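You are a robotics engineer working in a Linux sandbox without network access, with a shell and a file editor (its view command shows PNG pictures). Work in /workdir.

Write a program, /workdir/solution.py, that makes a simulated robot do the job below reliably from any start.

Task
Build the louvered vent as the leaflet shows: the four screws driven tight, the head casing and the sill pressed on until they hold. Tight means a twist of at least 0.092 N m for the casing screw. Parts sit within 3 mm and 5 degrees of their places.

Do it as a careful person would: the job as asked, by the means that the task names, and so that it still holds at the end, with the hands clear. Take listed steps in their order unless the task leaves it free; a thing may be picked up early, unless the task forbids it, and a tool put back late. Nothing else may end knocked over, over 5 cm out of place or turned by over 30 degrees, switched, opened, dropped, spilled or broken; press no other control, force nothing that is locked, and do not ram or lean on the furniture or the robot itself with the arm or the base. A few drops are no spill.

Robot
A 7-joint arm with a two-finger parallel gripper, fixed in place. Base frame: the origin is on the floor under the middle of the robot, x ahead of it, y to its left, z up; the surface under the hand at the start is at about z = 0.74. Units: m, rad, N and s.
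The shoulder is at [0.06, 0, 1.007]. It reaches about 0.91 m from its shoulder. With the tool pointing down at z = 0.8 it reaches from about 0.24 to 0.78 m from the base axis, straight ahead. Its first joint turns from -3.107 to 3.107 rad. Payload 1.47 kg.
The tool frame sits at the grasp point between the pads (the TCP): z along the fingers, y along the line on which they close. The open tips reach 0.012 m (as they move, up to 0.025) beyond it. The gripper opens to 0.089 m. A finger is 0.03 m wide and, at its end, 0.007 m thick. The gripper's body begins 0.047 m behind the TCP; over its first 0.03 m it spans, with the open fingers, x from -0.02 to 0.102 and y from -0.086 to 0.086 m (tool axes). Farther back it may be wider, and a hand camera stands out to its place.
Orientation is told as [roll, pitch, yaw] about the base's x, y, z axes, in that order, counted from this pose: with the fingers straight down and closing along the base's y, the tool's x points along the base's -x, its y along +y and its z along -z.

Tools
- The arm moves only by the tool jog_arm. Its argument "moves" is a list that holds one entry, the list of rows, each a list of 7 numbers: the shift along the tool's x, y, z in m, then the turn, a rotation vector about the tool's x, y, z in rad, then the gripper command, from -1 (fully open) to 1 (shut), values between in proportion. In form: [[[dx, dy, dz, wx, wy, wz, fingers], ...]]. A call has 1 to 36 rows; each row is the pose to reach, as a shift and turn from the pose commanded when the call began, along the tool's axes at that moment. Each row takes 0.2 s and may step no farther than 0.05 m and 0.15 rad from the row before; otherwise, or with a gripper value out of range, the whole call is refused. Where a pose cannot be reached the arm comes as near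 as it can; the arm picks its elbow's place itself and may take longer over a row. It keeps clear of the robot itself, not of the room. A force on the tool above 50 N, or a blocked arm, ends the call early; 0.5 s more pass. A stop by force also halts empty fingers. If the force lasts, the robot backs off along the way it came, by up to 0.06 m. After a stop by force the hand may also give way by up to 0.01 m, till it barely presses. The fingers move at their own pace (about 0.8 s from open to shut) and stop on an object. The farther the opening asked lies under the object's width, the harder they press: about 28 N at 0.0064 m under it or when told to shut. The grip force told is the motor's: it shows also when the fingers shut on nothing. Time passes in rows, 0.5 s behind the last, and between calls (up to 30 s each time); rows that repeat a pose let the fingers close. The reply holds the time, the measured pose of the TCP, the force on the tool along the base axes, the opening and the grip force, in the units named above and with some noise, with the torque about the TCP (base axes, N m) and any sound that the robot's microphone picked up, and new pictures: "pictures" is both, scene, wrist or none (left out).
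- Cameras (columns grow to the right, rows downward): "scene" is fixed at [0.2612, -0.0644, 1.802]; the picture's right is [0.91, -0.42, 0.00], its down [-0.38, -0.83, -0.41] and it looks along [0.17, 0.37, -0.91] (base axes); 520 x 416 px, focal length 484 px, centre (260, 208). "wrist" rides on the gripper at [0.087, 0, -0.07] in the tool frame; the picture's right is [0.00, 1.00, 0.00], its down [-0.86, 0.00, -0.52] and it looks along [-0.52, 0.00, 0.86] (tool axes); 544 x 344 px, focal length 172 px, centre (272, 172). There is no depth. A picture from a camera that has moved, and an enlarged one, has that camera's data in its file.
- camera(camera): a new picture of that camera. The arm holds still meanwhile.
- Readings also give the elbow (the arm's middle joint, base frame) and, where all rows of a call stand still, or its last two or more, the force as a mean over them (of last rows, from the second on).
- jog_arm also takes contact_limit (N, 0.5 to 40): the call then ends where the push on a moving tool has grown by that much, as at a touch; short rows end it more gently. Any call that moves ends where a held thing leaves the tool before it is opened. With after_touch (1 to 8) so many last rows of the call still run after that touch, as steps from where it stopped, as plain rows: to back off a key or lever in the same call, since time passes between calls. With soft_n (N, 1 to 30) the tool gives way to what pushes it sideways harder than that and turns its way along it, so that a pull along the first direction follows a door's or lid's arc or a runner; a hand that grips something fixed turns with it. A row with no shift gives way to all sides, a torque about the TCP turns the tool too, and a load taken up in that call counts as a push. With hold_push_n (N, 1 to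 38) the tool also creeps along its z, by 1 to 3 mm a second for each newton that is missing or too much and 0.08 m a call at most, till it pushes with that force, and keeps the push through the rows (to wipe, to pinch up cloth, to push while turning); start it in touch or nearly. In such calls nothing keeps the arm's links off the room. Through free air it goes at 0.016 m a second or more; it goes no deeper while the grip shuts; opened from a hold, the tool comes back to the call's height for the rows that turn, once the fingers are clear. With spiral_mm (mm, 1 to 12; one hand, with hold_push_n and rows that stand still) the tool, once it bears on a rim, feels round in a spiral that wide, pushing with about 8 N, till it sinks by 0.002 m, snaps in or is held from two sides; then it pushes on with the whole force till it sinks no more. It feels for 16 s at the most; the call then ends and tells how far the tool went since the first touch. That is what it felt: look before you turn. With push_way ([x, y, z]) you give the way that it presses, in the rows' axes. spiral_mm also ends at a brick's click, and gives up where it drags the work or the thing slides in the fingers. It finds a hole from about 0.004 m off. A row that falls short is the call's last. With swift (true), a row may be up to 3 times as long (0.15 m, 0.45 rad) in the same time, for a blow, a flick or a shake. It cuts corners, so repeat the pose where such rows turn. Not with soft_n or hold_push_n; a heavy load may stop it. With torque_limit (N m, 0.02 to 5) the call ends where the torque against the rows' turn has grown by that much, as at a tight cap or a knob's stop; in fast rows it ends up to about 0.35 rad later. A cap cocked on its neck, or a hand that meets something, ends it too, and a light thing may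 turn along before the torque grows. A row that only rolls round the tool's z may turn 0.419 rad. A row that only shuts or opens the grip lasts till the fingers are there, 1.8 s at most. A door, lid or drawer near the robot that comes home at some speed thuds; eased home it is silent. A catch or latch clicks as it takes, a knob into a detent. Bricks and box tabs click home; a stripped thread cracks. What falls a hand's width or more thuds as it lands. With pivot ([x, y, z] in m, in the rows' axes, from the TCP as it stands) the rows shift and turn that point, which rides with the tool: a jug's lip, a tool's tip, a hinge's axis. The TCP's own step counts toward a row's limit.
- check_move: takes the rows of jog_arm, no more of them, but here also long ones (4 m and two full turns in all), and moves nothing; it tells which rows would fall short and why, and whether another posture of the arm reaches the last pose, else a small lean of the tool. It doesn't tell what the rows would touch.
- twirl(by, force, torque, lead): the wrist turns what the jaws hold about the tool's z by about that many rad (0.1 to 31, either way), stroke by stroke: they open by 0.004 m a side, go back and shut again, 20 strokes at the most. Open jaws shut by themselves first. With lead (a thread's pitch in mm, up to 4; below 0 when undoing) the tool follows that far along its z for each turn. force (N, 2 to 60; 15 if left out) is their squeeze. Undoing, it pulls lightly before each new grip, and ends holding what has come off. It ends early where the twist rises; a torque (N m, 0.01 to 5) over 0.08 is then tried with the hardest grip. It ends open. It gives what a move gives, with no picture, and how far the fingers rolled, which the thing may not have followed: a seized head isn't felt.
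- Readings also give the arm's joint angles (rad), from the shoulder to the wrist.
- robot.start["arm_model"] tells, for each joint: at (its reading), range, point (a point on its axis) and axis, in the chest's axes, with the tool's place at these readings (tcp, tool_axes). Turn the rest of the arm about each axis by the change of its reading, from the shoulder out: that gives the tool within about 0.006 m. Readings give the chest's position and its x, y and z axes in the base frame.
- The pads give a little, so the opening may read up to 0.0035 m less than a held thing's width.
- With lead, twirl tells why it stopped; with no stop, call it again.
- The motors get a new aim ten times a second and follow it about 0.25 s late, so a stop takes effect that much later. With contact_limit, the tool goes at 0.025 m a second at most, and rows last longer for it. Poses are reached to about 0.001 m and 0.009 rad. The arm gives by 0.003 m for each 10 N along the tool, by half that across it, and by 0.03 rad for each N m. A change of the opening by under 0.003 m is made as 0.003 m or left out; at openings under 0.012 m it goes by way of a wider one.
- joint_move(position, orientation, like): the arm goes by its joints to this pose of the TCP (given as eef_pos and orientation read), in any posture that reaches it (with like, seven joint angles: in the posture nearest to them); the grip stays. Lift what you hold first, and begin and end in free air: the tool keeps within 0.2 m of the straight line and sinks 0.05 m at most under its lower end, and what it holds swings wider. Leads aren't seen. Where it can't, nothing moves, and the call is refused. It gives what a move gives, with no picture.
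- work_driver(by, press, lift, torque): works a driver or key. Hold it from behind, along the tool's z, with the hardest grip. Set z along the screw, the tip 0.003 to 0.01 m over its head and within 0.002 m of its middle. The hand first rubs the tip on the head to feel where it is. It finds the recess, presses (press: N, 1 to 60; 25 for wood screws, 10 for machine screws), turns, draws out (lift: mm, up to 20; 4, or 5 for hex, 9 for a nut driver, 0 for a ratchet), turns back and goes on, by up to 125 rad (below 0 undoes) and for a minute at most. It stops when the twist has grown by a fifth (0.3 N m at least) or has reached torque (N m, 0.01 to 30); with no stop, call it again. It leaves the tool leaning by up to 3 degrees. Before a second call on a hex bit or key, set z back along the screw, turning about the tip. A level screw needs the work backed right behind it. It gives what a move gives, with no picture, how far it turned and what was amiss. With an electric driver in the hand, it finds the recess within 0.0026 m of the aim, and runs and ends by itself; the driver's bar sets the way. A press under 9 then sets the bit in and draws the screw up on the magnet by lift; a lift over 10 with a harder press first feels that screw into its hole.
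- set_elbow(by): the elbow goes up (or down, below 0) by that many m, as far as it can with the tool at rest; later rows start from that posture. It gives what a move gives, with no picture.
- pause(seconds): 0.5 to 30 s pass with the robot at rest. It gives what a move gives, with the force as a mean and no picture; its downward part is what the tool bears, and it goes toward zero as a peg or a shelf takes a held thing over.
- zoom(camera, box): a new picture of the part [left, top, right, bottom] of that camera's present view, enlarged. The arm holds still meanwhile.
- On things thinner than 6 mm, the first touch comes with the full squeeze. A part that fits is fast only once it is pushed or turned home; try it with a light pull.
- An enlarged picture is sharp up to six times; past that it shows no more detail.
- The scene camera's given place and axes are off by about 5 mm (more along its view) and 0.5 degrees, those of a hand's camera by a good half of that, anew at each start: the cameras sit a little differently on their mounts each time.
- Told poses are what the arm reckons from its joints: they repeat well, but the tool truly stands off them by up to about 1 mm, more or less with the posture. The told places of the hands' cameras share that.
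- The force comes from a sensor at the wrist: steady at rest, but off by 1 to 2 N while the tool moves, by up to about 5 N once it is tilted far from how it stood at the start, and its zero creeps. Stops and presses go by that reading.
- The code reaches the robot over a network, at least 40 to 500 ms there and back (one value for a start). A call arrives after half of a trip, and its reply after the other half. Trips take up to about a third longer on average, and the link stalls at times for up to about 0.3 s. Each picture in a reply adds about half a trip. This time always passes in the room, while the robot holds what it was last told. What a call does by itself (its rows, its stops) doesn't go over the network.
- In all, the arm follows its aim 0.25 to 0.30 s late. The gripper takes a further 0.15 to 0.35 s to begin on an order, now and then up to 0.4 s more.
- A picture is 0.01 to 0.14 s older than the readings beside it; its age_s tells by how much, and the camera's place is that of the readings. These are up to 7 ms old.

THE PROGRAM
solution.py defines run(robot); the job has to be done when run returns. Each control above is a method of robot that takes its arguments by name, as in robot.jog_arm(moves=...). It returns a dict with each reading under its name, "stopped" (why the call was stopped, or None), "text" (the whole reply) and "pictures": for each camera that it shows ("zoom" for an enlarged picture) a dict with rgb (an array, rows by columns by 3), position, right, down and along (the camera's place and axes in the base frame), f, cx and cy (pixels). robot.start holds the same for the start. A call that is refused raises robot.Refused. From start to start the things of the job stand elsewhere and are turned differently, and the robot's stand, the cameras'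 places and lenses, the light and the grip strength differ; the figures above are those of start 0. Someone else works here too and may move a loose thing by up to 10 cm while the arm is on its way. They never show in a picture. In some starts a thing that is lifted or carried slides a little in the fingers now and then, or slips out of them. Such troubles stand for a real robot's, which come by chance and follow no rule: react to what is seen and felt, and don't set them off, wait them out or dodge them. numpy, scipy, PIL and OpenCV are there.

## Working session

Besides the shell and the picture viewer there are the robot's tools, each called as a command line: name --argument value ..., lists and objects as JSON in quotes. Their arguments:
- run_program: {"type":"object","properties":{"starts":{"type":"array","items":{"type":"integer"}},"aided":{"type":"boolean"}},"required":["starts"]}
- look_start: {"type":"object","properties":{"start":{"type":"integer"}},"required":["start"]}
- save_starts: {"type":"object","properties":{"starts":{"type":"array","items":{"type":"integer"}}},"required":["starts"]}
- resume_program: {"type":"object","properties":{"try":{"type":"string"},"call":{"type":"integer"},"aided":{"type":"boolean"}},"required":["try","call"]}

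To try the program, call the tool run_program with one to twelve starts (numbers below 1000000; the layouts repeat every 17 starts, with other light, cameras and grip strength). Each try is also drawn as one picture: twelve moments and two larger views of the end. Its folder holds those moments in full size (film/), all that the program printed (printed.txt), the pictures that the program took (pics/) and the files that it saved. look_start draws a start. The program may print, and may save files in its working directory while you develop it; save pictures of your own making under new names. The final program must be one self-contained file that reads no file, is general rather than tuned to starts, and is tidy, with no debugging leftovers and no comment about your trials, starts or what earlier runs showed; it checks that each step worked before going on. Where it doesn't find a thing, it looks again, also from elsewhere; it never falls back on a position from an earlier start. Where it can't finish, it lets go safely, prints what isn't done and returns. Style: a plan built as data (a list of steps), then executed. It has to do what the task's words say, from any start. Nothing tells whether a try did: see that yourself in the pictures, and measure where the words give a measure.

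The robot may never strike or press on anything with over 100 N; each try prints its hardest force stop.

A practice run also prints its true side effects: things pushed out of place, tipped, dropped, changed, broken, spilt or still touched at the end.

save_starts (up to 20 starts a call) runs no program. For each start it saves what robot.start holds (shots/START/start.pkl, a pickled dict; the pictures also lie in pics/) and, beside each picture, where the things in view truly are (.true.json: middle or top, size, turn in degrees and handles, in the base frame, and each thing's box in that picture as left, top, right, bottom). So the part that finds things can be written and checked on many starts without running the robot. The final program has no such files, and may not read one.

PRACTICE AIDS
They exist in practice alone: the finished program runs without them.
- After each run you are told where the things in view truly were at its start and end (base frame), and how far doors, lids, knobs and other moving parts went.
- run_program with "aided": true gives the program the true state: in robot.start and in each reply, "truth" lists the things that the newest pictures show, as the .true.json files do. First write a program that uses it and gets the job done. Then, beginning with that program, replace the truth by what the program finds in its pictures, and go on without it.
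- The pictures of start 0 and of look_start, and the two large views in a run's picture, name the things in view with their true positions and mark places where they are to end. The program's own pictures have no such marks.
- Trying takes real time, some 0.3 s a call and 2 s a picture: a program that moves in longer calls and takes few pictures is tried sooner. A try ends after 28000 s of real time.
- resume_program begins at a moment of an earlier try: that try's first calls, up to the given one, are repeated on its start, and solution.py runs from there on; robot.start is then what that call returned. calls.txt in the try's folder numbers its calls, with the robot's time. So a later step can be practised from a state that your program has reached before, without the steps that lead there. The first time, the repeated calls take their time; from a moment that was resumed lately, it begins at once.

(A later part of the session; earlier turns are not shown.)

```bash
cd /workdir/dev && sed -n 1,400p p5_job.py
```

```text
# ---------------------------------------------------------------- the job

# Where to look for loose parts, in the frame's axes; the nearest to a part's usual side comes first.
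STATIONS = np.array([(0, -190, 0), (300, -150, 0), (380, 30, 0), (-330, -100, 0)]) * MM
# For each loose part: the search's step and least score, and the picture's half width.
SEARCH = {CASING: (3 * MM, 0.35, 0.27), SILL: (3 * MM, 0.35, 0.22), HEAD: (3 * MM, 0.35, 0.22),
          SCREW: (MM, 0.24, 0.125)}
DOWN_GROOVE = unit((-1, 0, -1))
SCREW_LEAN = 55 * DEG
CORNER = 13 * MM


SLAT_FLIPS = [Pose(SLAT.middle, turn(np.pi * axis)) @ Pose(-SLAT.middle) for axis in (0 * Z, Z, X, Y)]
SLAT_LYING = Pose((0, SLAT.height / 2, SLAT.width / 2), turn(X * np.pi / 2))
Grip = namedtuple("Grip", "cost hand held gap width")
Grip.__doc__ = """A way to take a slat: the tool's pose in its axes before and after the jaws shut, and their openings."""


def usual_grips():
    """The ways to take a slat from the rack."""
    for (rank, lean), offset, level in product(enumerate((-20, 20, -10, 10, -30, 30, 40, 50)), (0, 25), (32, 38, 45)):
        hand = grasp((-offset * MM, 0, level * MM), (lean < 0) * np.pi, lean * DEG, SLAT.width)
        yield Grip(0.03 * rank + offset / 100 + (level - 32) / 25, hand, hand, SLAT.width + 9 * MM, SLAT.width)


def odd_grips():
    """The ways to take a slat that lies anyhow: by its edges, or by its faces, which the jaws may have to turn."""
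    for offset, yaw, lean in product((0, 20, -20, 38, -38, 54, -54), (0, np.pi), (0, 20, -20, 40, -40, 60, -60)):
        cost, edge = abs(offset) / 200 + abs(lean) / 200, -CORNER * np.sign(lean)
        for level, roll in product((34, 44), (0, 20, -20, 40, -40)):
            point = np.array([offset, 0, level - abs(lean) / 6]) * MM
            held, pinch = grasp(point, yaw, lean * DEG, SLAT.width, edge), Pose((0, 0, (level + 58) / 2 * MM))
            hand = pinch @ Pose(R=turn(X * roll * DEG)) @ pinch.inv() @ held
            yield Grip(cost + (level - 34) / 50 + abs(roll) / 80, hand, held, (16 + abs(roll) / 2) * MM, SLAT.width)
        for depth, roll in product((-4, 1), (0, 15, -15)):
            width, point = SLAT.height * np.cos(roll * DEG), np.array([offset, 0, depth - abs(roll) / 2]) * MM
            hand = SLAT_LYING.inv() @ grasp(point, yaw, lean * DEG, width, edge, roll * DEG)
            yield Grip(0.3 + cost + depth / 40 + abs(lean) / 200 + abs(roll) / 50, hand, hand, width + 9 * MM, width)


class Job(Worker):
    def __init__(self, robot):
        super().__init__(robot)
        self.tries = 0
        self.frame = self.rack = self.driver = None
        self.sightings, self.tried = [], []
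        self.slots, self.grooves = list(range(9)), [*range(1, 9), 0]
        self.target = self.unpushed = None
        self.holes, self.heads = {}, {}
        self.groove_offsets = round_about((0, 0.4), product((0, 2.5, -2.5, 5, -5), (0.4, 1.9, -1.1, 3.4)))

    # ---- getting to know the place

    def find_frame(self):
        scene = camera_of(self.arm.robot.start["pictures"]["scene"])
        model = self.arm.model
        yaw = model.outward(scene.p + scene.z * (TABLE - scene.p[2]) / scene.z[2])
        yaw += (0, 0.35, -0.35, 0.8, -0.8)[self.tries % 5]
        spot = self.on_table(model.shoulder) + 0.48 * heading(yaw)
        self.look_down(spot, 0.455, yaw, 8 * DEG)
        score, frame = self.eye.whole().search(FRAME.faces, spot, 0.5, 4 * MM)[0]
        if score < 0.3:
            raise Trouble("the frame is not in view")
        if frame.y @ (frame.p - model.shoulder) < 0:
            frame = frame @ Pose(R=turn(Z * np.pi))
        self.frame, self.sightings = frame, []
        self.look_down(frame @ (FRAME_HEIGHT * Z), 0.38)
        if self.sight_holes(14 * MM) < 3:
            raise Trouble("what looked like the frame has no screw holes")
        self.settle_frame()

    def sight_holes(self, reach):
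        """Note where the frame's screw holes show from here. Tells how many did."""
        count = len(self.sightings)
        for hole in SCREW_HOLES - HOLE_SHADE * Z:
            view = self.eye.look(self.frame @ hole)
            pixel = view.hole(self.frame @ hole, 4.2 * MM, reach) if view.shows(self.frame @ hole) else None
            if pixel is not None:
                self.sightings.append((view, hole, pixel))
        return len(self.sightings) - count

    def settle_frame(self):
        self.frame, miss = self.eye.calibrate(self.sightings, self.frame)
        self.table = self.frame.p[2]
        self.room.put("table", self.frame, (-2000, 2000, -2000, 2000, -500, 0))
        self.room.put("frame", self.frame, *FRAME_BOXES)
        self.room.put("leaflet", self.frame @ Pose((0, 98 * MM, 0), turn(-26.8 * DEG * X)), (-400, 190, 0, 60, 0, 300))
        self.room.put("leaflet's foot", self.frame, (-400, 190, 98, 500, 0, 10))
        return miss

    def find_driver(self):
        """Find the electric driver by the cross on its top, and the stand by the hand driver beside it."""
        spots = [self.frame @ (u * MM, v * MM, 0) for u, v in ((280, 100), (300, -50), (430, 100), (150, 150))]
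        for spot in ([self.on_table(self.driver.p)] if self.driver else []) + spots:
            for _ in range(2):
                self.look_down(spot + 0.227 * Z, 0.26, slant=20 * DEG)
                view = self.eye.look(spot + 0.227 * Z, 0.14)
                score, pose = view.search(DRIVER.faces, spot, 0.14, MM)[0]
                if score < 0.2:
                    break
                pose, share = self.eye.look((pose + DRIVER_FOOT * Z) @ DRIVER.corners).fit(
                    DRIVER, pose + DRIVER_FOOT * Z, STANDING, 4 * MM)
                if share > 0.6:
                    self.driver = pose
                    return self.place_stand(view)
                spot = self.on_table(pose.p)
        raise Trouble("the electric driver was not found")

    def place_stand(self, view):
        foot = self.on_table(self.driver.p)
        score, other = view.search(HAND_DRIVER_FACES, foot, 0.1, MM)[0]
        beside = other.p - foot
        if score > 0.3 and 0.06 < np.linalg.norm(beside) < 0.11:
            stand = Pose(foot, axes_from(Z, beside))
            self.room.put("stand", stand, (-55, 139, -35, 35, 0, 70))
            self.room.put("hand driver", other, (-18, 18, -18, 18, 0, 198))
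        else:
            self.room.put("stand", Pose(foot, self.frame.R), (-55, 139, -90, 90, 0, 70))
            self.room.put("hand driver", Pose(foot, self.frame.R), (45, 100, -70, 70, 0, 198))
        self.room.put("driver", self.driver, (-22, 22, -22, 22, 60, 221))
        self.room.drop("unseen")

    def calibrate(self):
        """Learn how the camera truly sits from the frame's screw holes, seen from several sides."""
        middle = self.frame @ (FRAME_HEIGHT * Z)
        yaw = self.arm.model.outward(middle)
        for swing, slant, distance in ((80, -10, 0.27), (40, 25, 0.3), (0, 0, 0.22), (-40, 25, 0.3), (-80, -10, 0.27)):
            self.look_down(middle, distance, yaw + swing * DEG, slant * DEG)
            self.sight_holes(10 * MM)
            miss = self.settle_frame()
        if len(self.sightings) < 12 or miss > 0.5 * MM:
            raise Trouble("the frame's holes could not be measured")

    def relocate_frame(self):
        """Measure the frame anew: it has some play in its fence."""
        self.sightings = []
        self.look_down(self.frame @ (FRAME_HEIGHT * Z), 0.24 + 0.04 * self.tries)
        if self.sight_holes(5 * MM) < 3:
            raise Trouble("the frame's holes are not in view")
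        frame, miss = self.eye.locate(self.sightings, self.frame)
        note('   LOCATE',self.frame.local(frame.p)*1000,(frame.yaw-self.frame.yaw)/DEG,miss*1000)
        if miss > MM:
            raise Trouble("the frame's holes could not be measured")
        self.frame = frame

    def find_rack(self):
        for station in np.roll(STATIONS, 1 - self.tries, 0)[:2]:
            spot = self.frame @ station
            self.look_down(spot, 0.42)
            score, pose = self.eye.look(spot, 0.26).search(RACK.faces, spot, 0.2, 3 * MM)[0]
            if score < 0.25:
                continue
            self.look_down(pose.p + 0.06 * Z, 0.3)
            view = self.eye.look(pose @ RACK.corners, 0.03)
            pose = view.search(RACK.faces, pose.p, 0.16, 2 * MM)[0][1]
            pose, share = view.fit(RACK, pose, FLAT, 6 * MM)
            if share > 0.3:
                self.rack = pose
                self.room.put("rack", pose, *RACK_BOXES)
                for slot in self.slots:
                    self.room.put(f"slat {slot}", self.slot_pose(slot), SLAT.box)
                return
        raise Trouble("the rack of slats was not found")

    # ---- loose parts

    def sight(self, part, spot, count):
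        """Likely poses of a part on the free table round a spot, from where the camera is."""
        step, least, span = SEARCH[part]
        found = self.eye.look(spot, span).search(part.faces, spot, span, step, count, max(part.width, 0.03))
        return [pose for score, pose in found
                if score > least and self.room.clearance(pose.p + 3 * MM * Z, skip=["table", "litter"]) > 0]

    def spots_for(self, part):
        """Places where a part was seen: earlier, and then in a survey of the table."""
        leads = self.leads[part]
        if part in self.astray:
            leads.insert(0, self.astray.pop(part))
        while leads:
            yield leads.pop(0)
        for station in STATIONS if part is CASING else np.roll(STATIONS, -1, 0):
            spot = self.frame @ station
            self.look_down(spot, 0.45)
            tiles = [(u, v, 0) for u in (-0.11, 0.11) for v in (-0.06, 0.1)] if part is SCREW else [(0, 0, 0)]
            for tile in tiles:
                for pose in self.sight(part, spot + self.frame.R @ tile, 4 if part is SCREW else 2):
                    if all(np.linalg.norm(pose.p - lead) > 0.02 for lead in leads):
                        leads.append(pose.p)
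            while leads:
                yield leads.pop(0)

    def find(self, part):
        """The pose of a loose part. What lies round it is noted in self.ground."""
        self.ground = None
        for spot in self.spots_for(part):
            self.look_down(spot, 0.33)
            for pose in sorted(self.sight(part, spot, 3), key=lambda pose: np.linalg.norm(pose.p - spot) > 0.03):
                view = self.eye.look(pose @ part.corners, 0.01 + part.length / 40)
                fits = [view.fit(part, way, FLAT, 4 * MM + part.length / 40) for way in (pose, pose @ part.end_for_end)]
                pose, share = max(fits, key=lambda fit: fit[1])
                if share > 0.55:
                    known = self.room.low_boxes() + [pose @ corners for _, corners in part.pieces]
                    self.ground = Ground(self.eye.look(pose.p, Ground.SPAN), pose.p, known)
                    return pose
        raise Trouble(f"no {part.name} was found")

    def approach(self, part, pose, grip, gap):
        """Hover over a grip and look once more. Gives the part's pose and the grip as they are now."""
        self.leads[part].insert(0, self.on_table(pose.p))
        self.arm.set_gap(gap)
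        self.travel(grip + 0.045 * Z)
        now, share = self.eye.look(pose @ part.corners).fit(part, pose, FLAT, 3 * MM)
        if share < 0.4:
            raise Trouble(f"the {part.name} is no longer where it was")
        return now, now @ pose.inv() @ grip

    def take_bar(self, part, depth, offsets, places):
        """Take a casing or the sill across its width, the fingertips a depth above its foot."""
        def merit(option):
            hold = option[0].inv() @ pose
            return min(self.merit(*option, ["table"]),
                       max(self.merit(place @ hold.inv(), part.width + 0.012, ["frame"]) for place in places))

        pose, options = self.find(part), []
        for (rank, offset), side, lean, slack in product(enumerate(offsets), (1, -1), (0, 0.3), (0.016, 0.008)):
            grip = grasp(pose @ (side * offset * MM, 0, depth + lean * CORNER), pose.yaw + (side < 0) * np.pi,
                         lean, part.width)
            options.append((0.1 * rank + lean + 20 * (0.016 - slack), (grip, part.width + slack)))
        grip, gap = self.choose(options, f"take the {part.name}", merit)
        pose, grip = self.approach(part, pose, grip, gap)
        self.glide(grip + 0.035 * Z)
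        if self.feel(grip) > 3 * MM or not self.shut_on(part, self.arm.tool.inv() @ pose, part.width - 4 * MM, part.width + 3 * MM):
            self.rise(0.05)
            raise Trouble(f"the fingers missed the {part.name}")
        self.hold.p[1] = 0
        self.leads[part].pop(0)
        self.rise(0.06)

    def seat(self, places):
        """Lower the held part onto its pegs, in one of the poses that are right for it, and let go."""
        part = self.part
        options = [(abs(roll) * 4, place @ Pose(R=turn(X * roll)))
                   for place in places for roll in np.array([0, 3, -3, 5, -5, 8, -8]) * DEG]
        place = self.choose(options, f"set down the {part.name}",
                            lambda pose: self.merit(pose @ self.hold.inv(), part.width + 0.012, ["frame"]))
        self.travel(place @ self.hold.inv() + 0.04 * Z)
        self.arm.sounds.clear()
        for attempt, (du, dv) in enumerate(((0, 0), (0, 0), (1.5, 0), (-1.5, 0), (0, 1.5), (0, -1.5), (3, 0), (-3, 0))):
            if attempt == 1:
                self.gauge(place + PEG_HEIGHT * Z + 7 * MM * place.x)
            goal = place @ self.hold.inv() + self.frame.R @ (du * MM, dv * MM, 0)
            self.glide(goal + (12 * MM if attempt else PEG_HEIGHT + SLIDE) * Z)
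            unloaded = self.arm.force[2]
            short = self.feel(goal - 2 * MM * Z, step=2.5 * MM) - 2 * MM
            while short > 2.5 * MM and self.arm.force[2] < unloaded + 7:
                self.arm.move(self.arm.aim - 1.5 * MM * Z)
                self.check_hold()
                short = self.arm.tool.p[2] - goal.p[2]
            if short <= 2.5 * MM:
                self.let_go(part.width + 0.012)
                return self.rise(0.045)
            self.rise(12 * MM)
        self.rise(0.03)
        raise Trouble(f"the {part.name} does not go onto its pegs")

    # ---- slats

    def slot_pose(self, slot):
        return self.rack @ Pose((0, RACK_SLOTS[slot], SLAT_FOOT))

    def slat_pose(self, groove, depth):
        """The pose of a slat whose lower edge is a depth into a groove."""
        mouth = Pose((GROOVE_MOUTHS[groove], 0, FRAME_HEIGHT), axes_from(-DOWN_GROOVE, Y))
        return self.frame @ (mouth + depth * DOWN_GROOVE)

    def room_to_insert(self, grip, groove, depth):
        worth = 1.0
        for way in (depth, -0.045):
            if worth > 0:
                goal = self.slat_pose(groove, way) @ grip.held
                worth = min(worth, self.merit(goal, grip.width + 6 * MM, ["litter"], 2 * MM))
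        return worth

    def target_for(self, grip):
        """The first empty groove to which a slat can be brought in a grip, and how deep; None if there is none."""
        targets = [(groove, depth) for groove in self.grooves for depth in (24 * MM, 18 * MM)]
        return next((target for target in targets if self.room_to_insert(grip, *target) > 0.3), None)

    def grip_slat(self, pose, grip):
        """Shut the fingers on a slat, from a little way off."""
        goal = pose @ grip.hand
        if self.feel(goal) < 4 * MM:
            hold = self.arm.tool.inv() @ goal @ grip.held.inv()
            if self.shut_on(SLAT, hold, 0.9 * grip.width - 2 * MM, 1.05 * grip.width + 2 * MM):
                self.hold.p[1] -= (self.hold @ SLAT.middle)[1]
                return True
        return False

    def take_slat(self):
        slot, groove = self.slots[0], self.grooves[0]
        self.target = groove, 24 * MM if 0 < groove < 8 else 18 * MM

        def merit(option):
            pose, grip = option
            worth = min(self.merit(pose @ grip.hand, grip.gap, [f"slat {slot}"], 1.5 * MM),
                        self.room_to_insert(grip, *self.target))
            return worth > 0 and worth * self.nearness(pose @ grip.hand, self.slat_pose(*self.target) @ grip.hand)

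        options = [(grip.cost, (self.slot_pose(slot) @ flip, grip)) for grip in usual_grips() for flip in SLAT_FLIPS[:2]]
        pose, grip = self.choose(options, "take a slat", merit)
        self.arm.set_gap(grip.gap)
        self.travel(pose @ grip.hand + 0.045 * Z)
        self.glide(pose @ grip.hand + 0.03 * Z)
        taken = self.grip_slat(pose, grip)
        self.room.drop(f"slat {self.slots.pop(0)}")
        self.rise(0.082)
        if not taken:
            self.astray[SLAT] = self.on_table(pose.p)
            raise Trouble("the fingers missed the slat")

    def retrieve_slat(self):
        """Find a slat that went astray and take it up, unless it sits in a pair of grooves."""
        slots = {slot: self.slot_pose(slot) for slot in range(9) if slot not in self.slots}
        grooves = [self.slat_pose(groove, depth) for groove in self.grooves for depth in (0.03, GROOVE_LENGTH)]
        for _ in range(4):
            found = self.find_astray(SLAT, ("slat", "frame's louver"), [*slots.values(), *grooves])
            for slot, pose in slots.items():
                if np.all(np.abs(pose.local(found @ SLAT.bulk) - SLAT.middle) < SLAT.half + 0.01) and self.tries % 3:
                    self.slots.insert(0, slot)
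                    return self.take_slat()
            for groove in self.grooves:
                spread = np.abs(self.slat_pose(groove, 0).local(found @ SLAT.bulk))
                if np.all(spread < (0.069, 0.0065, 0.07)) and self.tries % 3:
                    self.unpushed = groove
                    return None
            if len(self.tried) < 2 and self.take_stray_slat(found):
                return None
            self.tried.clear()
            self.drag_slat(found if found.y[2] > 0 else found @ SLAT_FLIPS[1])
        raise Trouble("the slat does not come to lie where it can be taken")

    def take_stray_slat(self, found):
        """Take a slat as it lies, if possible so that it can be put in at once. Tells whether there was a way."""
        def merit(option):
            pose, grip = option
            if any(np.all(np.less((pose @ grip.hand).gap_to(tried), (0.015, 0.3))) for tried in self.tried):
                return 0
            worth = self.room_to_take(pose @ grip.hand, grip.gap)
            return worth > 0 and worth * (1 if self.target_for(grip) else 0.4)

        with self.room.having("stray", found, SLAT.box):
            choice = best_of([(grip.cost / 2, (found @ flip, grip)) for grip in odd_grips() for flip in SLAT_FLIPS], merit)
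            if choice is None:
                return False
            pose, grip = choice
            self.target, goal = self.target_for(grip), pose @ grip.hand
            note("   GRIP", grip.cost, grip.gap, self.frame.R.T @ goal.z, grip.hand.p * 1000, self.target)
            self.arm.set_gap(grip.gap)
            self.travel(goal - 0.04 * goal.z)
        unloaded = self.arm.force
        self.tried.append(goal)
        if not self.grip_slat(pose, grip):
            self.glide(goal - 0.04 * goal.z)
            raise Trouble("the fingers missed the slat")
        self.draw_out(unloaded)
        self.tried.clear()
        return True

    def drag_slat(self, pose):
        """Slide a slat to where it lies more freely, with the fingertips on its upper face."""
        body = pose @ SLAT.grid(6 * MM)
        sides = pose @ (np.array([(x, 0, z) for x in range(-50, 51, 25) for z in (-9, 67)]) * MM)
        least = np.minimum(self.room_for(body, 0), 0) - 2 * MM

        def merit(option):
            touch, shift = option
            if any(np.any(self.room_for(body + share * shift, 0) < least) for share in np.linspace(0.2, 1, 5)):
                return -1.0
            freedom = np.mean([np.clip(min(self.room_for(side[None] + shift, 0, ["table"])) / 0.01, 0.1, 1)
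                               for side in sides])
            return freedom * min(self.merit(touch + share * shift, MM, margin=2 * MM) for share in (0, 0.5, 1))

        options = []
        for way, far, back, turned in product((X, -X, Z, -Z), (0.03, 0.055, 0.085), (0, 0.3), np.arange(4) * np.pi / 2):
            point = pose @ (SLAT.middle + SLAT.half * (Y - back * way))
            down = unit(pose.y + Z)
            R = axes_from(-down, heading(pose.yaw + turned))
            touch = Pose(point + (finger_reach(0) + 3 * MM) * down, R)
            options.append((far + 0.1 * (0.3 - back) + 0.05 * abs(np.sin(turned)), (touch, far * pose.R @ way)))
        touch, shift = self.choose(options, "take or shift the slat", merit)
        note("   DRAG", self.frame.R.T @ shift * 1000, merit((touch, shift)))
        self.arm.set_gap(0)
        with self.room.having("stray", pose, SLAT.box):
            self.travel(touch - 0.03 * touch.z)
        self.feel(touch + 8 * MM * touch.z, 2, 3 * MM)
        self.arm.move(self.arm.aim + shift, step=4 * MM, hold_push_n=4, push_way=(touch.R.T @ -pose.y).tolist())
        self.arm.ease_off(0.04)
        self.astray[SLAT] = self.on_table(pose @ SLAT.middle + shift)
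```

```bash
cd /workdir/dev && sed -n 401,781p p5_job.py
```

```text
    def lay_slat_aside(self):
        """Lay the held slat flat on the rack, or across the slats in it, with an edge standing out for a new grip."""
        across = len(self.slots) > 4
        bed = RACK_SLOTS[self.slots] if across else np.delete(RACK_SLOTS, self.slots)
        level, rim = (SLAT_FOOT + SLAT.height, 0.04) if across else (RACK_HEIGHT, 0.055)
        options = []
        for side, quarter, flip, share in product((1, -1), (1, 3), SLAT_FLIPS[:2], (0, 0.3, 0.5, 0.7, 1)):
            middle = self.rack @ (side * rim * (share == 0), bed.mean(), level)
            flat = Pose(R=turn(Z * (self.rack.yaw + quarter * np.pi / 2))) @ SLAT_LYING @ flip
            pose = Pose(R=turn(share * turn_between((flat @ self.hold.inv()).z, -Z))) @ flat
            options.append((share - np.linalg.norm(middle - self.frame.p), pose + middle - (pose @ SLAT.corners)[:, 2].min() * Z))
        gap = self.grip_gap + 0.012
        pose = self.choose(options, "lay the slat down",
                           lambda pose: self.merit(pose @ self.hold.inv() + 3 * MM * Z, gap, ["litter"], 2 * MM))
        self.lay_down(pose, gap)
        self.astray[SLAT] = self.on_table(pose @ SLAT.middle)

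    def insert_slat(self):
        groove, depth = self.target
        self.travel(self.slat_pose(groove, -0.045) @ self.hold.inv())
        for offset in self.groove_offsets:
            hand = Pose(np.r_[offset, 0] * MM) @ self.hold.inv()
            self.glide(self.slat_pose(groove, -SLIDE) @ hand)
            if self.feel(self.slat_pose(groove, depth) @ hand) < min(9 * MM, depth - 0.012):
                if SLAT not in self.astray:
                    self.groove_offsets = round_about(offset, self.groove_offsets)
                by_edges, self.unpushed = self.grip_gap > 0.03, groove
                self.let_go(self.grip_gap + 6 * MM)
                return self.glide(self.arm.aim - 0.035 * (self.arm.aim.z if by_edges else self.frame.R @ DOWN_GROOVE))
        self.glide(self.slat_pose(groove, -0.045) @ hand)
        self.target = None
        raise Trouble("the slat does not go into its grooves")

    def push_slat(self, groove, offset):
        """Push a slat down its grooves with shut fingers. Tells how far short of home it ended."""
        home = self.slat_pose(groove, GROOVE_LENGTH)
        options = []
        for (rank, lean), roll in product(enumerate(np.array([20, -20, 30, -30, 40, -40]) * DEG), (23, 35)):
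            side = np.sign(lean)
            hand = grasp((offset, 0, SLAT.height), (lean < 0) * np.pi, lean, 0, -side * CORNER, -side * roll * DEG)
            options.append((0.05 * rank + (roll - 23) / 40, home @ hand))
        goal = self.choose(options, "push the slat",
                           lambda pose: min(self.merit(pose + out * home.z, MM, ["frame"]) for out in (0, 0.055)))
        self.arm.set_gap(0)
        self.travel(goal + 0.055 * home.z)
        short = self.feel(goal - 5 * MM * home.z, 6) - 5 * MM
        self.glide(goal + 0.055 * home.z)
        return short

    def fit_slat(self):
        if self.unpushed is None and self.part is not SLAT:
            self.retrieve_slat() if SLAT in self.astray else self.take_slat()
        if self.part is SLAT and self.target is None:
            self.lay_slat_aside()
            self.retrieve_slat()
        if self.part is SLAT:
            if self.target is None:
                raise Trouble("the slat cannot be put in as it is held")
            self.insert_slat()
        groove = self.unpushed
        shorts = [self.push_slat(groove, 0)]
        if shorts[0] > 3 * MM:
            shorts = [self.push_slat(groove, offset) for offset in (0.035, -0.035, 0)]
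        self.unpushed, home = None, self.slat_pose(groove, GROOVE_LENGTH)
        if np.abs(shorts).max() > 3 * MM:
            self.astray[SLAT] = self.on_table(home @ SLAT.middle)
            raise Trouble("the slat is not home in its grooves")
        self.astray.pop(SLAT, None)
        self.grooves.remove(groove)
        self.room.put(f"frame's louver {groove}", home, SLAT.box)

    # ---- casings

    def fit_casing(self, v):
        places = [self.frame @ Pose.flat(0, v * MM, FRAME_HEIGHT, yaw) for yaw in (0, np.pi)]
        if self.part is not CASING:
            self.take_bar(CASING, MM, (15, 25, 5, 40), places)
        self.seat(places)
        self.room.put(f"frame's casing {v}", self.frame, (-144, 144, v - 16, v + 16, 50, 63))

    def check_casing(self, v):
        """Measure a casing's two screw holes, which have to lie over the frame's."""
        for screw in np.flatnonzero(SCREW_HOLES[:, 1] * v > 0):
            place = self.frame @ (SCREW_HOLES[screw] + CASING.height * Z)
            self.look_down(place, 0.2, slant=0.2 * self.tries)
            view = self.eye.look(place)
            pixel = view.hole(place, 5.4 * MM, 3 * MM)
            if pixel is None or np.linalg.norm(view.at_height(pixel, place[2]) - place) > 2 * MM:
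                raise Trouble("the casing's hole is not over the frame's")
            self.holes[screw] = view.at_height(pixel, place[2])

    # ---- screws

    @staticmethod
    def screw_grip(pose):
        """The grip on a screw's head that leaves its shank free."""
        return grasp(pose.p, pose.yaw, SCREW_LEAN, SCREW.width, -CORNER)

    def pinch_screw(self, pose, grip, gap, least, skew=0.0):
        """Take a screw off the table. The jaws turn one that lies askew between them."""
        pose, grip = self.approach(SCREW, pose, grip, gap)
        self.glide(grip + 10 * MM * Z)
        short = self.feel(grip - 3 * MM * Z, 2, 2 * MM) - 3 * MM
        self.arm.move(self.arm.aim + MM * Z)
        hold = self.arm.tool.inv() @ (Pose(pose.p + short * Z, turn(Z * skew) @ pose.R))
        if short > 3.5 * MM or not self.shut_on(SCREW, hold, least, gap - 3 * MM):
            self.rise(0.04)
            raise Trouble("the fingers missed the screw")
        self.hold.p[1] = 0
        self.leads[SCREW].pop(0)
        self.rise(0.01)

    def head_merit(self, pose, gap=0.02):
        return self.merit(self.screw_grip(pose), gap, ["table"])

    def take_screw(self):
        """Take a screw by its head; one that lies awkwardly is first shifted to where there is room."""
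        for _ in range(5):
            pose = self.find(SCREW)
            for gap in (0.02, 0.015):
                if self.head_merit(pose, gap) > 0.3:
                    return self.pinch_screw(pose, self.screw_grip(pose), gap, 6.5 * MM)
            options = []
            for skew, way, lean, slack in product((0, 25, -25, 50, -50, 90), (0, 180), (0, 20, -20, 40, 55), (11, 6)):
                across = abs(np.sin(skew * DEG))
                point, gap = pose @ (0.0115 * across * X), SCREW.width + slack * MM + 0.02 * across
                for edge in [-CORNER * np.sign(lean)] if lean else [0, -0.01, 0.01]:
                    grip = grasp(point, pose.yaw + (skew + way) * DEG, lean * DEG, SCREW.width, edge)
                    cost = 0.7 * across + abs(lean) / 250 + 5 * abs(edge) + 0.02 * (11 - slack)
                    options.append((cost, (grip, gap, skew * DEG * (skew < 90))))
            grip, gap, skew = self.choose(options, "take the screw", lambda option: self.merit(*option[:2], ["table"]))
            self.pinch_screw(pose, grip, gap, 3 * MM, skew)
            self.shift_screw(pose)
        raise Trouble("the screw does not come to lie where it can be taken")

    def shift_screw(self, origin):
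        """Lay the held screw down close by, so that its head can be taken; else nearer to the robot."""
        gap = self.grip_gap + 0.008

        def merit(option):
            pose, final = option
            if not self.ground.bears(pose @ (2 * SCREW.bulk)):
                return -1.0
            worth = min(self.ground.clearance(pose @ SCREW.bulk, 0.008),
                        self.room.clearance(pose @ SCREW.bulk, 0.008, ["table", "litter"])) / 0.015
            if worth > 0:
                worth = min(worth, self.merit(pose @ self.hold.inv(), gap, ["table"]))
            return min(worth, self.head_merit(pose) - 0.3) if final and worth > 0 else worth

        options, front = [], self.frame @ STATIONS[0]
        for dx, dy, yaw in product(*[np.linspace(-0.12, 0.12, 9)] * 2, np.arange(-6, 6) * np.pi / 6):
            pose = Pose.flat(*(origin.p + (dx, dy, 0)), (self.arm.aim @ self.hold).yaw + yaw)
            options += [(3 * np.hypot(dx, dy) + abs(yaw) / 20, (pose, True)),
                        (1.5 + 5 * np.linalg.norm(pose.p - front) + abs(yaw) / 20, (pose, False))]
        pose = self.choose(options, "lay the screw down", merit)[0]
        self.lay_down(pose, gap)
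        self.leads[SCREW].insert(0, pose.p)

    def stand_screw(self, screw):
        if self.part is not SCREW:
            self.take_screw()
        hole = self.holes[screw]

        def tool_for(upright):
            return upright @ (self.hold @ SCREW_TIP).inv()

        options = [(abs(swing) / 10, Pose(hole, axes_from(heading(self.arm.model.outward(hole) + swing), -Z)))
                   for swing in np.arange(-6, 6) * np.pi / 6]
        upright = self.choose(options, "stand the screw", lambda pose: self.merit(tool_for(pose), 0.02, ["frame"]))
        self.travel(tool_for(upright) + 0.025 * Z)
        grid = sorted(((a, b) for a in range(-3, 4) for b in range(-1, 2)), key=lambda ab: np.hypot(ab[0], 1.7 * ab[1]))
        for along, across in grid:
            goal = tool_for(upright) + 1.2 * MM * (along * upright.z + across * upright.y)
            self.glide(goal + 4 * MM * Z)
            if self.feel(goal - 7 * MM * Z, 2.5, MM) < 3 * MM:
                break
            self.glide(self.arm.aim + (goal.p[2] + 4 * MM - self.arm.aim.p[2]) * Z)
        else:
            self.rise(0.03)
            raise Trouble("the screw does not go into its hole")
        self.let_go(0.02)
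        self.glide(self.arm.aim - 0.04 * self.arm.aim.z)
        self.room.put(f"screw {screw}", Pose(hole), (-5, 5, -5, 5, 0, 16))
        self.look_down(hole + SCREW_STANDS * Z, 0.2)
        head, share = self.eye.look(hole + SCREW_STANDS * Z).fit(STANDING_HEAD, Pose(hole), (2 * MM, 2 * MM, 0, 0, 0, 0), 2 * MM)
        if share < 0.6:
            self.room.drop(f"screw {screw}")
            raise Trouble("the screw does not stand in its hole")
        self.heads[screw] = head.p

    def take_driver(self):
        self.find_driver()
        middle, options = self.driver @ (DRIVER_GRIP * Z), []
        for side, skew, lean in product(range(4), (0, 5, -5, 10, -10), (-40, -30, -20)):
            hand = grasp(middle, self.driver.yaw + (90 * side + skew) * DEG, lean * DEG, DRIVER.width)
            options.append((abs(skew) / 30 + abs(lean + 40) / 60, Pose(middle, hand.R)))
        grip = self.choose(options, "take the driver",
                           lambda grip: min(self.merit(grip + rise * Z, 0.07, ["driver"]) for rise in (0, 0.09)))
        self.arm.set_gap(0.07)
        self.travel(grip - 0.08 * grip.z)
        pose, share = self.eye.look(self.driver @ DRIVER.corners).fit(DRIVER, self.driver, STANDING, 4 * MM)
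        if share < 0.5 or np.linalg.norm(pose.p - self.driver.p) > 7 * MM:
            raise Trouble("the driver is no longer where it was")
        hold = grip.inv() @ Pose(self.driver.p, axes_from(Z, grip.x))
        if self.feel(grip) > 4 * MM or not self.shut_on(DRIVER, hold, 38 * MM, 46 * MM):
            self.glide(grip - 0.08 * grip.z)
            raise Trouble("the fingers missed the driver")
        self.room.drop("driver")
        self.glide(self.arm.aim + 0.09 * Z, step=0.01)

    def hover_driver(self, points, skip):
        """Bring the held driver upright over the first of some points. Gives its pose with the tip at that point."""
        def merit(yaw):
            goals = [Pose.flat(*point, yaw) @ self.hold.inv() for point in points]
            worth = min(self.merit(goal, skip=skip) for goal in goals)
            return worth * self.nearness(goals[0]) if worth > 0 else worth

        options = [(abs(np.sin(swing)) / 8, self.frame.yaw + swing) for swing in np.arange(24) * np.pi / 12]
        pose = Pose.flat(*points[0], self.choose(options, "bring the driver there", merit))
        self.travel(pose @ self.hold.inv() + 0.045 * Z)
        return pose

    def measure_bit(self, pose):
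        """Learn where the bit's tip is: its height by a light touch on a casing, the rest from a picture."""
        self.gauge(pose)
        driver = self.arm.tool @ self.hold
        tip, score = self.eye.look(driver.p, 0.02).point(BIT_SIDE, driver.p, (7, 7, 12, 25)[self.tries % 4] * MM)
        note("   BIT", score, driver.local(tip) * 1000, self.hold.inv().p * 1000)
        if score > 0.4:
            self.hold = self.arm.tool.inv() @ Pose(tip, axes_from(driver @ (DRIVER_GRIP * Z) - tip, driver.x))
        self.rise(0.025)

    def run_driver(self):
        """Press the driver down, which runs it, till its clutch clicks or it sinks no more. Tells which."""
        untwisted, still = self.arm.moment[2], 0
        self.arm.sounds.clear()
        for push in (8, 10, 10, 10, 10, 12, 12, 12):
            height = self.arm.tool.p[2]
            self.arm.bear_down(push, 9)
            still = still + 1 if height - self.arm.tool.p[2] < 0.5 * MM else 0
            if self.arm.heard("click") or still == 3:
                break
        tight, tip = self.arm.heard("click"), Pose(self.arm.aim @ self.hold.p)
        self.arm.move(self.arm.aim + 3 * MM * Z)
        for _ in range(8):
            twist = self.arm.moment[2] - untwisted
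            if abs(twist) < 0.05:
                break
            self.arm.move(tip @ Pose(R=turn(Z * np.clip(twist / 18, -0.02, 0.02))) @ tip.inv() @ self.arm.aim)
        self.arm.ease_off(0.03, step=0.005)
        self.check_hold()
        return tight

    def drive_screw(self, screw):
        if self.part is not DRIVER:
            self.take_driver()
        head = self.heads[screw]
        beside = head - np.sign(SCREW_HOLES[screw, 0]) * (0.045 + 0.005 * self.tries) * self.frame.x
        pose = self.hover_driver([beside, head], ["frame", f"screw {screw}"])
        self.measure_bit(pose)
        for offset in ring(2.2 * MM, 4 if self.tries else 0):
            goal = Pose(head + offset, pose.R) @ self.hold.inv()
            self.glide(goal + (SCREW_STANDS + 8 * MM) * Z)
            touch = self.feel(goal + 4 * MM * Z, 3, 2.5 * MM) + 4 * MM
            note("drive", offset, touch)
            if (touch > 6 * MM or self.tries > 1) and self.run_driver():
                return self.room.drop(f"screw {screw}")
            self.glide(goal + (SCREW_STANDS + 8 * MM) * Z)
        raise Trouble("the screw is not tight")

    def return_driver(self):
        mouth = self.on_table(self.driver.p) + STAND_HEIGHT * Z
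        pose = self.hover_driver([mouth], ["stand"])
        goal = pose @ self.hold.inv()
        for offset in ring(4 * MM, 6):
            self.glide(goal + offset + 0.03 * Z)
            short = self.feel(goal + offset - (STAND_HEIGHT - DRIVER_FOOT + 3 * MM) * Z, 3)
            note("return", short)
            if short < 0.04:
                break
            self.glide(goal + offset + 0.03 * Z)
        else:
            raise Trouble("the driver does not go into its stand")
        self.let_go(0.07)
        self.glide(self.arm.aim - 0.08 * self.arm.aim.z)
        self.room.put("driver", self.driver, (-22, 22, -22, 22, 60, 221))

    # ---- the sill and the head casing

    def fit_sill(self):
        places = [self.frame @ Pose.flat(-0.156, 0, FRAME_HEIGHT, yaw) for yaw in (np.pi / 2, -np.pi / 2)]
        if self.part is not SILL:
            self.take_bar(SILL, 10 * MM, (10, 20, 0, 35, -15, 50, -35, 65, -50, -65), places)
        self.seat(places)
        self.room.put("sill", self.frame, (-168, -144, -98, 98, 50, 78))

    def fit_head(self):
        places = [self.frame @ Pose.flat(0.1644, 0, FRAME_HEIGHT, -np.pi / 2)]
        if self.part is not HEAD:
            self.take_bar(HEAD, 3 * MM, (8, 0, 20, 35, -15, 50, -35), places)
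        self.seat(places)
        self.room.put("head casing", self.frame, (144, 185, -98, 98, 50, 81))

    def press(self, part, u):
        """Press a part that sits on its pegs till it snaps home."""
        top = self.frame @ (u * MM, 0, FRAME_HEIGHT + part.height)
        options = [(abs(swing) / 10, grasp(top, self.frame.yaw + np.pi / 2 + swing, 0, 0)) for swing in np.arange(-3, 4) * np.pi / 6]
        goal = self.choose(options, f"press the {part.name}", lambda pose: self.merit(pose, MM, ["frame", part.name]))
        self.travel(goal + 0.025 * Z)
        self.arm.set_gap(0)
        self.glide(goal + 0.01 * Z)
        high = self.feel(goal - 4 * MM * Z, step=2 * MM) - 4 * MM
        for push in (24, 28, 32, 36):
            self.arm.bear_down(push, 4)
            if self.arm.heard("snap"):
                break
        note("press", high, push)
        self.arm.ease_off(0.04)
        if not self.arm.heard("snap"):
            raise Trouble(f"the {part.name} did not snap home")

    def stand_clear(self):
        self.look_down(self.frame.p, 0.42)
        self.eye.look(self.frame @ FRAME.corners, 0.03)

    def recover(self):
        """Ease off whatever the hand touches, and note whether it still holds its part."""
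        self.arm.move(self.arm.aim + 0.02 * Z, contact_limit=10)
        try:
            self.check_hold()
        except Trouble as trouble:
            print(trouble)


TRIES = 8
PLAN = [
    ("find the frame", Job.find_frame),
    ("find the drivers", Job.find_driver),
    ("measure the frame", Job.calibrate),
    ("find the slats", Job.find_rack),
    *[(f"slat {slat}", Job.fit_slat) for slat in (1, 2)],
    ("measure the frame again", Job.relocate_frame),
    *[(f"slat {slat}", Job.fit_slat) for slat in range(3, 10)],
    ("measure the frame once more", Job.relocate_frame),
    ("far side casing", Job.fit_casing, 74),
    ("check the far side casing", Job.check_casing, 74),
    ("near side casing", Job.fit_casing, -74),
    ("check the near side casing", Job.check_casing, -74),
    *[(f"stand screw {screw + 1}", Job.stand_screw, screw) for screw in range(4)],
    *[(f"drive screw {screw + 1}", Job.drive_screw, screw) for screw in range(4)],
    ("put the driver back", Job.return_driver),
    ("set the sill on", Job.fit_sill),
    ("press the sill", Job.press, SILL, -156),
    ("set the head casing on", Job.fit_head),
    ("press the head casing", Job.press, HEAD, 156),
    ("stand clear", Job.stand_clear),
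]


def carry_out(job, step):
    """Do one step of the plan, trying again where it fails. Tells whether it was done."""
    what, action, *arguments = step
    for job.tries in range(TRIES):
        job.ground = None
        try:
            action(job, *arguments)
            return True
        except (Trouble, job.arm.robot.Refused) as trouble:
            print(f"{what}: {trouble}")
            job.recover()
    return False


def run(robot):
    job = Job(robot)
    for index, step in enumerate(PLAN):
        if not carry_out(job, step):
            print("Not done:", PLAN[index][0], "and the steps after it")
            return
    print("The vent is built.")
```

```bash
cd /workdir/dev && cat wrap.py mk.py off.py ed.py v.sh vv.sh x_d.py; cat t42.py
```

```text
# ======== debug wrapper (not part of the final program)
import pickle, time, copyreg, os
np.set_printoptions(precision=1, suppress=True, linewidth=200)
LOG=[]; TXT=[]; STATE={}
def note(*a):
    TXT.append(f'[{Proxy.n}] '+' '.join(str(x) for x in a))
_print=print
def print(*a):
    if 'job' in STATE: SAVED[f'@{Proxy.n}']=(Proxy.n,flat_state(STATE['job']))
    note('PRINT',*a); _print(f'[{Proxy.n}]',*a)
class Proxy:
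    n=0; last=None; truth=None
    def __init__(s,r): s._r=r; s.start=r.start; s.Refused=r.Refused
    def __getattr__(s,name):
        f=getattr(s._r,name)
        def call(**k):
            r=f(**k); Proxy.n+=1; Proxy.last=r
            if name in('zoom','camera'): Proxy.truth=r.get('truth')
            else:
                heard=[l for l in r['text'].split('\n') if l.startswith('heard')]
                if r.get('stopped') or heard or 'hold_push_n' in k or STATE.get('verbose'): note('   ',name,{a:b for a,b in k.items() if a not in('moves','push_way')},'stop:',(r.get('stopped') or '').replace('the force on the tool changed by as much as was asked; the commanded pose now lies on the row\'s line, as far along as the tool got','touch'),heard,'F',r.get('force'),'M',r.get('moment'),'gap',r.get('finger_gap'),'z',r['eef_pos'][2])
            return r
        return call
def PP(p): return (p.p,p.R)
def vinfo(v): return dict(n=v.n,cam=PP(v.camera),told=PP(v.told),table=v.table_,hand=v.hand_,truth=v.truth)
_vi=View.__init__
def vi(s,picture,correction,table,hand=()):
    _vi(s,picture,correction,table,hand); s.n=Proxy.n; s.table_=table; s.hand_=hand; s.truth=Proxy.truth
    LOG.append(dict(kind='view',step=STATE.get('what'),**vinfo(s)))
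View.__init__=vi
def uv(p):
    j=STATE['job']; return ((j.frame.local(p) if j.frame else p)*1000)
_fit=View.fit
def fit(s,part,pose,play,reach):
    out,share=_fit(s,part,pose,play,reach); d=pose.inv()@out
    note('   fit',part.name,'share %.2f'%share,'at',uv(out.p),'d',d.p*1000,np.degrees(turn_of(d.R)))
    LOG.append(dict(kind='fit',step=STATE.get('what'),part=part.name,pose=PP(pose),out=PP(out),play=play,reach=reach,share=share,held=STATE['job'].part is part,**vinfo(s)))
    return out,share
View.fit=fit
_search=View.search
def search(s,faces,middle,span,step,count=1,spacing=0.03):
    r=_search(s,faces,middle,span,step,count,spacing)
    note('   search',faces[0][0],[('%.2f'%a,*np.round(uv(p.p)[:2]).astype(int).tolist()) for a,p in r])
    LOG.append(dict(kind='search',step=STATE.get('what'),faces=faces,middle=middle,span=span,stepsize=step,found=[(a,PP(p)) for a,p in r],**vinfo(s)))
    return r
View.search=search
_hole=View.hole
def hole(s,place,diameter,reach):
    r=_hole(s,place,diameter,reach)
    note('   hole',None if r is None else uv(s.at_height(r,place[2])))
    LOG.append(dict(kind='hole',step=STATE.get('what'),place=place,diameter=diameter,reach=reach,pixel=r,**vinfo(s)))
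    return r
View.hole=hole
_cal=Eye.calibrate
def cal(s,*a):
    r=_cal(s,*a); note('   cal',s.correction.p*1000,np.degrees(turn_of(s.correction.R))*10,'frame',r[0].p*1000,'%.2f'%np.degrees(r[0].yaw),'miss %.2f'%(r[1]*1000)); return r
Eye.calibrate=cal
_follow=Arm.follow
def follow(s,poses,*a,**k):
    r=_follow(s,poses,*a,**k)
    if r and 'contact_limit' not in k and 'hold_push_n' not in k:
        note('   FOLLOW',r,'q',np.round(s.q*100),'want',np.round(s.model.posture(poses[-1])*100) if s.model.posture(poses[-1]) is not None else None,'off',s.tool.gap_to(poses[-1]),s.reply['text'][:200].replace('\n',' | '))
    return r
Arm.follow=follow
_unwind=Arm.unwind
def unwind(s):
    q=s.q; t=s.reply.get('t'); _unwind(s); note('   UNWIND',q,s.q,'took',s.reply['t']-(t or 0))
Arm.unwind=unwind
_feel=Worker.feel
def feel(s,goal,*a,**k):
    r=_feel(s,goal,*a,**k); note('   feel short %.1f'%(r*1000),'tcp',uv(s.arm.tool.p),'q',s.arm.q); return r
Worker.feel=feel
_shut=Worker.shut_on
def shut(s,part,*a):
    r=_shut(s,part,*a); note('   shut',part.name,r,'%.1f'%(s.arm.gap*1000),'tool z',np.round(s.frame.R.T@s.arm.tool.z*100)); return r
Worker.shut_on=shut
def held_truth(s,tag):
    LOG.append(dict(kind='held',tag=tag,n=Proxy.n,part=s.part.name,tool=PP(s.arm.tool),hold=PP(s.hold),step=STATE.get('what'),gap=s.arm.gap))
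    pose=s.arm.tool@s.hold; c=pose@((s.part.bulk.min(0)+s.part.bulk.max(0))/2)
    ts=[t for t in Proxy.truth or [] if s.part.name.split()[-1].replace('screw','casing screw') in t['name'] and 'centre' in t]
    if ts:
        t=min(ts,key=lambda t:np.linalg.norm(c-t['centre']))
        if np.linalg.norm(c-t['centre'])<0.06: note('   TRUTH',tag,s.part.name,'d(tool)',s.arm.tool.R.T@(t['centre']-c)*1000,'tilt',t.get('tilt'),'exp %.0f'%np.degrees(np.arccos(min(1,pose.z[2]))),'dyaw %.0f'%((t['yaw']-np.degrees(pose.yaw)+45)%90-45),'gap %.1f'%(s.arm.gap*1000))
_travel=Worker.travel
def travel(s,goal):
    _travel(s,goal)
    if s.part and AIDED(): s.eye.look(s.arm.tool@s.hold@s.part.corners,0.02); held_truth(s,'refit')
Worker.travel=travel
def AIDED(): return 'truth' in STATE['robot'].start
_shut2=Worker.shut_on
def shut2(s,part,*a):
    r=_shut2(s,part,*a)
    if r and AIDED(): s.eye.look(s.arm.tool@s.hold@part.corners,6*MM); held_truth(s,'shut')
    return r
Worker.shut_on=shut2
PARTS={k:v for k,v in list(globals().items()) if isinstance(v,Part)}
class Pk(pickle.Pickler):
    def persistent_id(s,o):
        for k,v in PARTS.items():
            if o is v: return k
        if isinstance(o,Proxy): return 'robot'
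        if isinstance(o,type) and o.__name__ in globals() and o.__module__==Pose.__module__: return o.__name__
        if isinstance(o,View): return 'none'
class Un(pickle.Unpickler):
    def persistent_load(s,k): return STATE['robot'] if k=='robot' else None if k=='none' else globals()[k]
def flat_state(o):
    if isinstance(o,Part): return ('#part',[k for k,v in PARTS.items() if v is o][0])
    if isinstance(o,Proxy): return ('#robot',)
    if isinstance(o,View): return None
    if type(o).__name__ in ('Pose','Arm','Eye','Room','Job','Kinematics'):
        return ('#obj',type(o).__name__,{k:flat_state(v) for k,v in o.__dict__.items() if not(type(o).__name__=='Eye' and k=='arm') and k!='reply'})
    if isinstance(o,defaultdict): return ('#dd',[(flat_state(k),flat_state(v)) for k,v in o.items()])
    if type(o).__name__=='Ground': return None
    if isinstance(o,dict): return ('#dict',[(flat_state(k),flat_state(v)) for k,v in o.items()])
    if isinstance(o,list): return [flat_state(v) for v in o]
    if isinstance(o,tuple): return ('#tuple',[flat_state(v) for v in o])
    return o
def unflat(o):
    if isinstance(o,list): return [unflat(v) for v in o]
    if isinstance(o,tuple):
        if o[0]=='#part': return PARTS[o[1]]
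        if o[0]=='#robot': return STATE['robot']
        if o[0]=='#dd': return defaultdict(list,{unflat(k):unflat(v) for k,v in o[1]})
        if o[0]=='#dict': return {unflat(k):unflat(v) for k,v in o[1]}
        if o[0]=='#tuple': return tuple(unflat(v) for v in o[1])
        x=object.__new__(globals()[o[1]]); x.__dict__.update({k:unflat(v) for k,v in o[2].items()}); return x
    return o
SAVED={}
_carry=carry_out
def carry_out(job,step):
    STATE['job']=job; STATE['what']=step[0]
    SAVED[step[0]]=(Proxy.n,flat_state(job))
    note('==',step[0],'t',job.arm.reply.get('t'))
    if step[0]==STOP: return False
    return _carry(job,step)
_run=run
def run(robot):
    global PLAN,Job
    robot=STATE['robot']=Proxy(robot)
    if RESUME:
        what,n,state=pickle.loads(RESUME); Proxy.n=n
        job=unflat(state); job.eye.arm=job.arm; job.arm.reply={'text':''}; job.arm.__dict__.setdefault('sounds',[])
        PLAN=PLAN[[s[0] for s in PLAN].index(what):]
        cls=Job
        for k,v in EXTRA.items(): job.__dict__.setdefault(k,v)
        cls.__new__=lambda c,*a:job; cls.__init__=lambda s,*a:None
    try: _run(robot)
    except SystemExit: print('exit')
    finally:
        open('log.txt','w').write('\n'.join(TXT)+'\n'); pickle.dump((LOG,SAVED),open('log.pkl','wb'))
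EXTRA={'astray':{},'tried':[]}
"""mk.py [final] | [stop=STEP] [from=RUNDIR:STEP]"""
import sys,pickle,glob
src=''.join(open(f).read() for f in sorted(glob.glob('/workdir/dev/p[0-9]_*.py')))
a=dict((x.split('=',1)+[''])[:2] for x in sys.argv[1:])
if 'final' not in a:
    src+=open('/workdir/dev/wrap.py').read()
    res=None
    if 'from' in a:
        d,what,*stp=a['from'].split(':'); d=glob.glob(f'/workdir/runs/{d}*')[0]
        n,state=pickle.load(open(d+'/log.pkl','rb'))[1][what]; res=pickle.dumps(((stp or [what])[0],n,state)); print('resume',d,'call',n)
    src+=f'STOP={a.get("stop")!r}\nRESUME={res!r}\n'
    if 'extra' in a: src+=open(a['extra']).read()
open('/workdir/solution.py','w').write(src); compile(src,'s','exec')
__name__='x'; exec(open('/workdir/dev/lg.py').read())
from data import load
import pickle
def offline(i):
    T,p,R,am=load(i,'T'); T=list(T.values())
    start=pickle.load(open(glob.glob(f'/workdir/shots/{i}/start.pkl')[0],'rb'))
    class Rb: pass
    rb=Rb(); rb.start=start
    j=Job(rb); j.frame=Pose(p,R); j.T=T
    j.eye.calibrate=lambda s,f:(f,0); j.settle_frame()
    j.rack=j.frame@Pose.flat(-0.3,-0.065,0,0); j.room.put("rack", j.rack, *RACK_BOXES); [j.room.put(f"slat {s}", j.slot_pose(s), SLAT.box) for s in range(9)]
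    D=[t for t in T if 'electric' in t['name']]
    j.D=D
    return j
if len(sys.argv)>1 and sys.argv[1]=='show':
    for i in range(17):
        j=offline(i); print(i,[(np.round(j.frame.local(t['centre'])*1000),round((t['yaw']-np.degrees(j.frame.yaw))%360)) for t in j.T if 'driver' in t['name']],j.frame.local(j.arm.model.shoulder)*1000)
DRV={0:(262,97,21),3:(238,60,0),14:(260,42,0)}
def with_driver(i):
    j=offline(i)
    if j.D:
        t=j.D[0]; yaw=np.radians(t['yaw']); c=np.array(t['centre'])+0.003*heading(yaw)
    else:
        u,v,a=DRV[i]; c=j.frame@(u*MM,v*MM,0); yaw=j.frame.yaw+a*DEG
    j.driver=Pose.flat(c[0],c[1],j.table+DRIVER_FOOT,yaw); foot=j.on_table(c); stand=Pose.flat(*foot,yaw)
    j.room.put("stand", stand, (-55, 139, -35, 35, 0, 70)); j.room.put("hand driver", stand@Pose((0.081,0,0)), (-18, 18, -18, 18, 0, 198))
    j.room.put("driver", j.driver, (-22, 22, -22, 22, 60, 221)); j.room.drop("unseen")
    return j
def sub(f,a,b):
    f={'1':'p1_core.py','2':'p2_parts.py','3':'p3_vision.py','4':'p4_room.py','5':'p5_job.py'}.get(str(f),f); f='/workdir/dev/'+f
    s=open(f).read(); assert s.count(a)==1,(f,s.count(a),a); open(f,'w').write(s.replace(a,b))
def between(f,a,b,new):
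    f={'1':'p1_core.py','2':'p2_parts.py','3':'p3_vision.py','4':'p4_room.py','5':'p5_job.py'}.get(str(f),f); f='/workdir/dev/'+f
    s=open(f).read(); assert s.count(a)==1,(f,s.count(a),a); i=s.index(a); k=s.index(b,i+1) if b else len(s); open(f,'w').write(s[:i]+new+s[k:])
#!/bin/bash
# v.sh RUN [from-pattern] [lines]: compact view of a run's log
f=$(ls -d /workdir/runs/$1* | awk '{print length, $0}' | sort -n | head -1 | cut -d' ' -f2)/log.txt
sed -n "/${2:-==}/,\$p" $f | sed -E "s/ +/ /g; s/stopped in row [0-9]+: //; s/jog_arm //; s/'//g; s/\[ /[/g; s/ \]/]/g; s/\. / /g; s/\.\]/]/g; s/ q \[.*//" | grep -v "${X:-contact_limit}" | cut -c1-${W:-130} | head -${3:-60}
#!/bin/bash
# vv.sh RUN [N]: short log
grep -E "==|GRIP|DRAG|SURVEY|draw out|TRUTH|shut |feel|PRINT|hold_push" /workdir/runs/$1/log.txt | sed -e 's/ q \[.*//' -e 's/ tcp.*//' -e 's/ \[\[.*//' -e 's/\(\.[0-9][0-9][0-9]\)[0-9]*/\1/g' | cut -c1-${W:-130} | sed -n "${2:-1,60}p" | awk '{ if ($2=="feel") printf "(%s) ", $4; else print }'
# deliberate drops for practice: DROPS maps a step's name to the share of the way at which to let go
import random
_tv=Worker.travel
def tv(s,goal):
    f=DROPS.get(STATE['what'])
    if s.part and f is not None:
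        del DROPS[STATE['what']]
        way=s._way_to(goal)+[goal]
        if f>1: way+=[goal+(f-1)*0.1*DOWN_GROOVE@s.frame.R.T if s.part is SLAT else goal-(f-1)*0.1*Z]
        if f: s.arm.glide(way[:int(min(f,1)*len(way))+1])
        g=s.arm.gap; s.arm.set_gap(g+0.0045); s.arm.rest(0.7); s.arm.set_gap(0); note('DROPPED',STATE['what'],f,uv(s.arm.tool@s.hold.p)); s.check_hold()
    _tv(s,goal)
Worker.travel=tv
exec(open('/workdir/dev/off.py').read())
j=state('053_start2','@589'); middle=j.driver@(DRIVER_GRIP*Z); print(j.driver.p,np.degrees(j.driver.yaw),j.arm.model.outward(middle)/DEG)
for side in range(4):
  for skew in (0,10,-10):
    o=[]
    for lean in (-60,-50,-40,-30):
        g=Pose(middle,grasp(middle,j.driver.yaw+(90*side+skew)*DEG,lean*DEG,DRIVER.width).R)
        o.append('/'.join(why(j,g+r*Z,0.07,['driver']).split(' q ')[0].replace('unreachable','-').replace('ease ','') for r in (0,0.09)))
    print(side,skew,o)
j=state('053_start7','near side casing'); r=Run('053_start7'); e=[e for e in r.of('fit',part='side casing') if e['n']>245][0]; pose=Pose(*e['out']); print(pose.p,pose.yaw/DEG,j.arm.model.shoulder)
for off in (15,40,-15,-40,-80,80):
    print(off,[why(j,grasp(pose@(side*off*MM,0,MM+lean*CORNER),pose.yaw+(side<0)*np.pi,lean,CASING.width),0.048,['table','litter']) for side in (1,-1) for lean in (0,)])
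```

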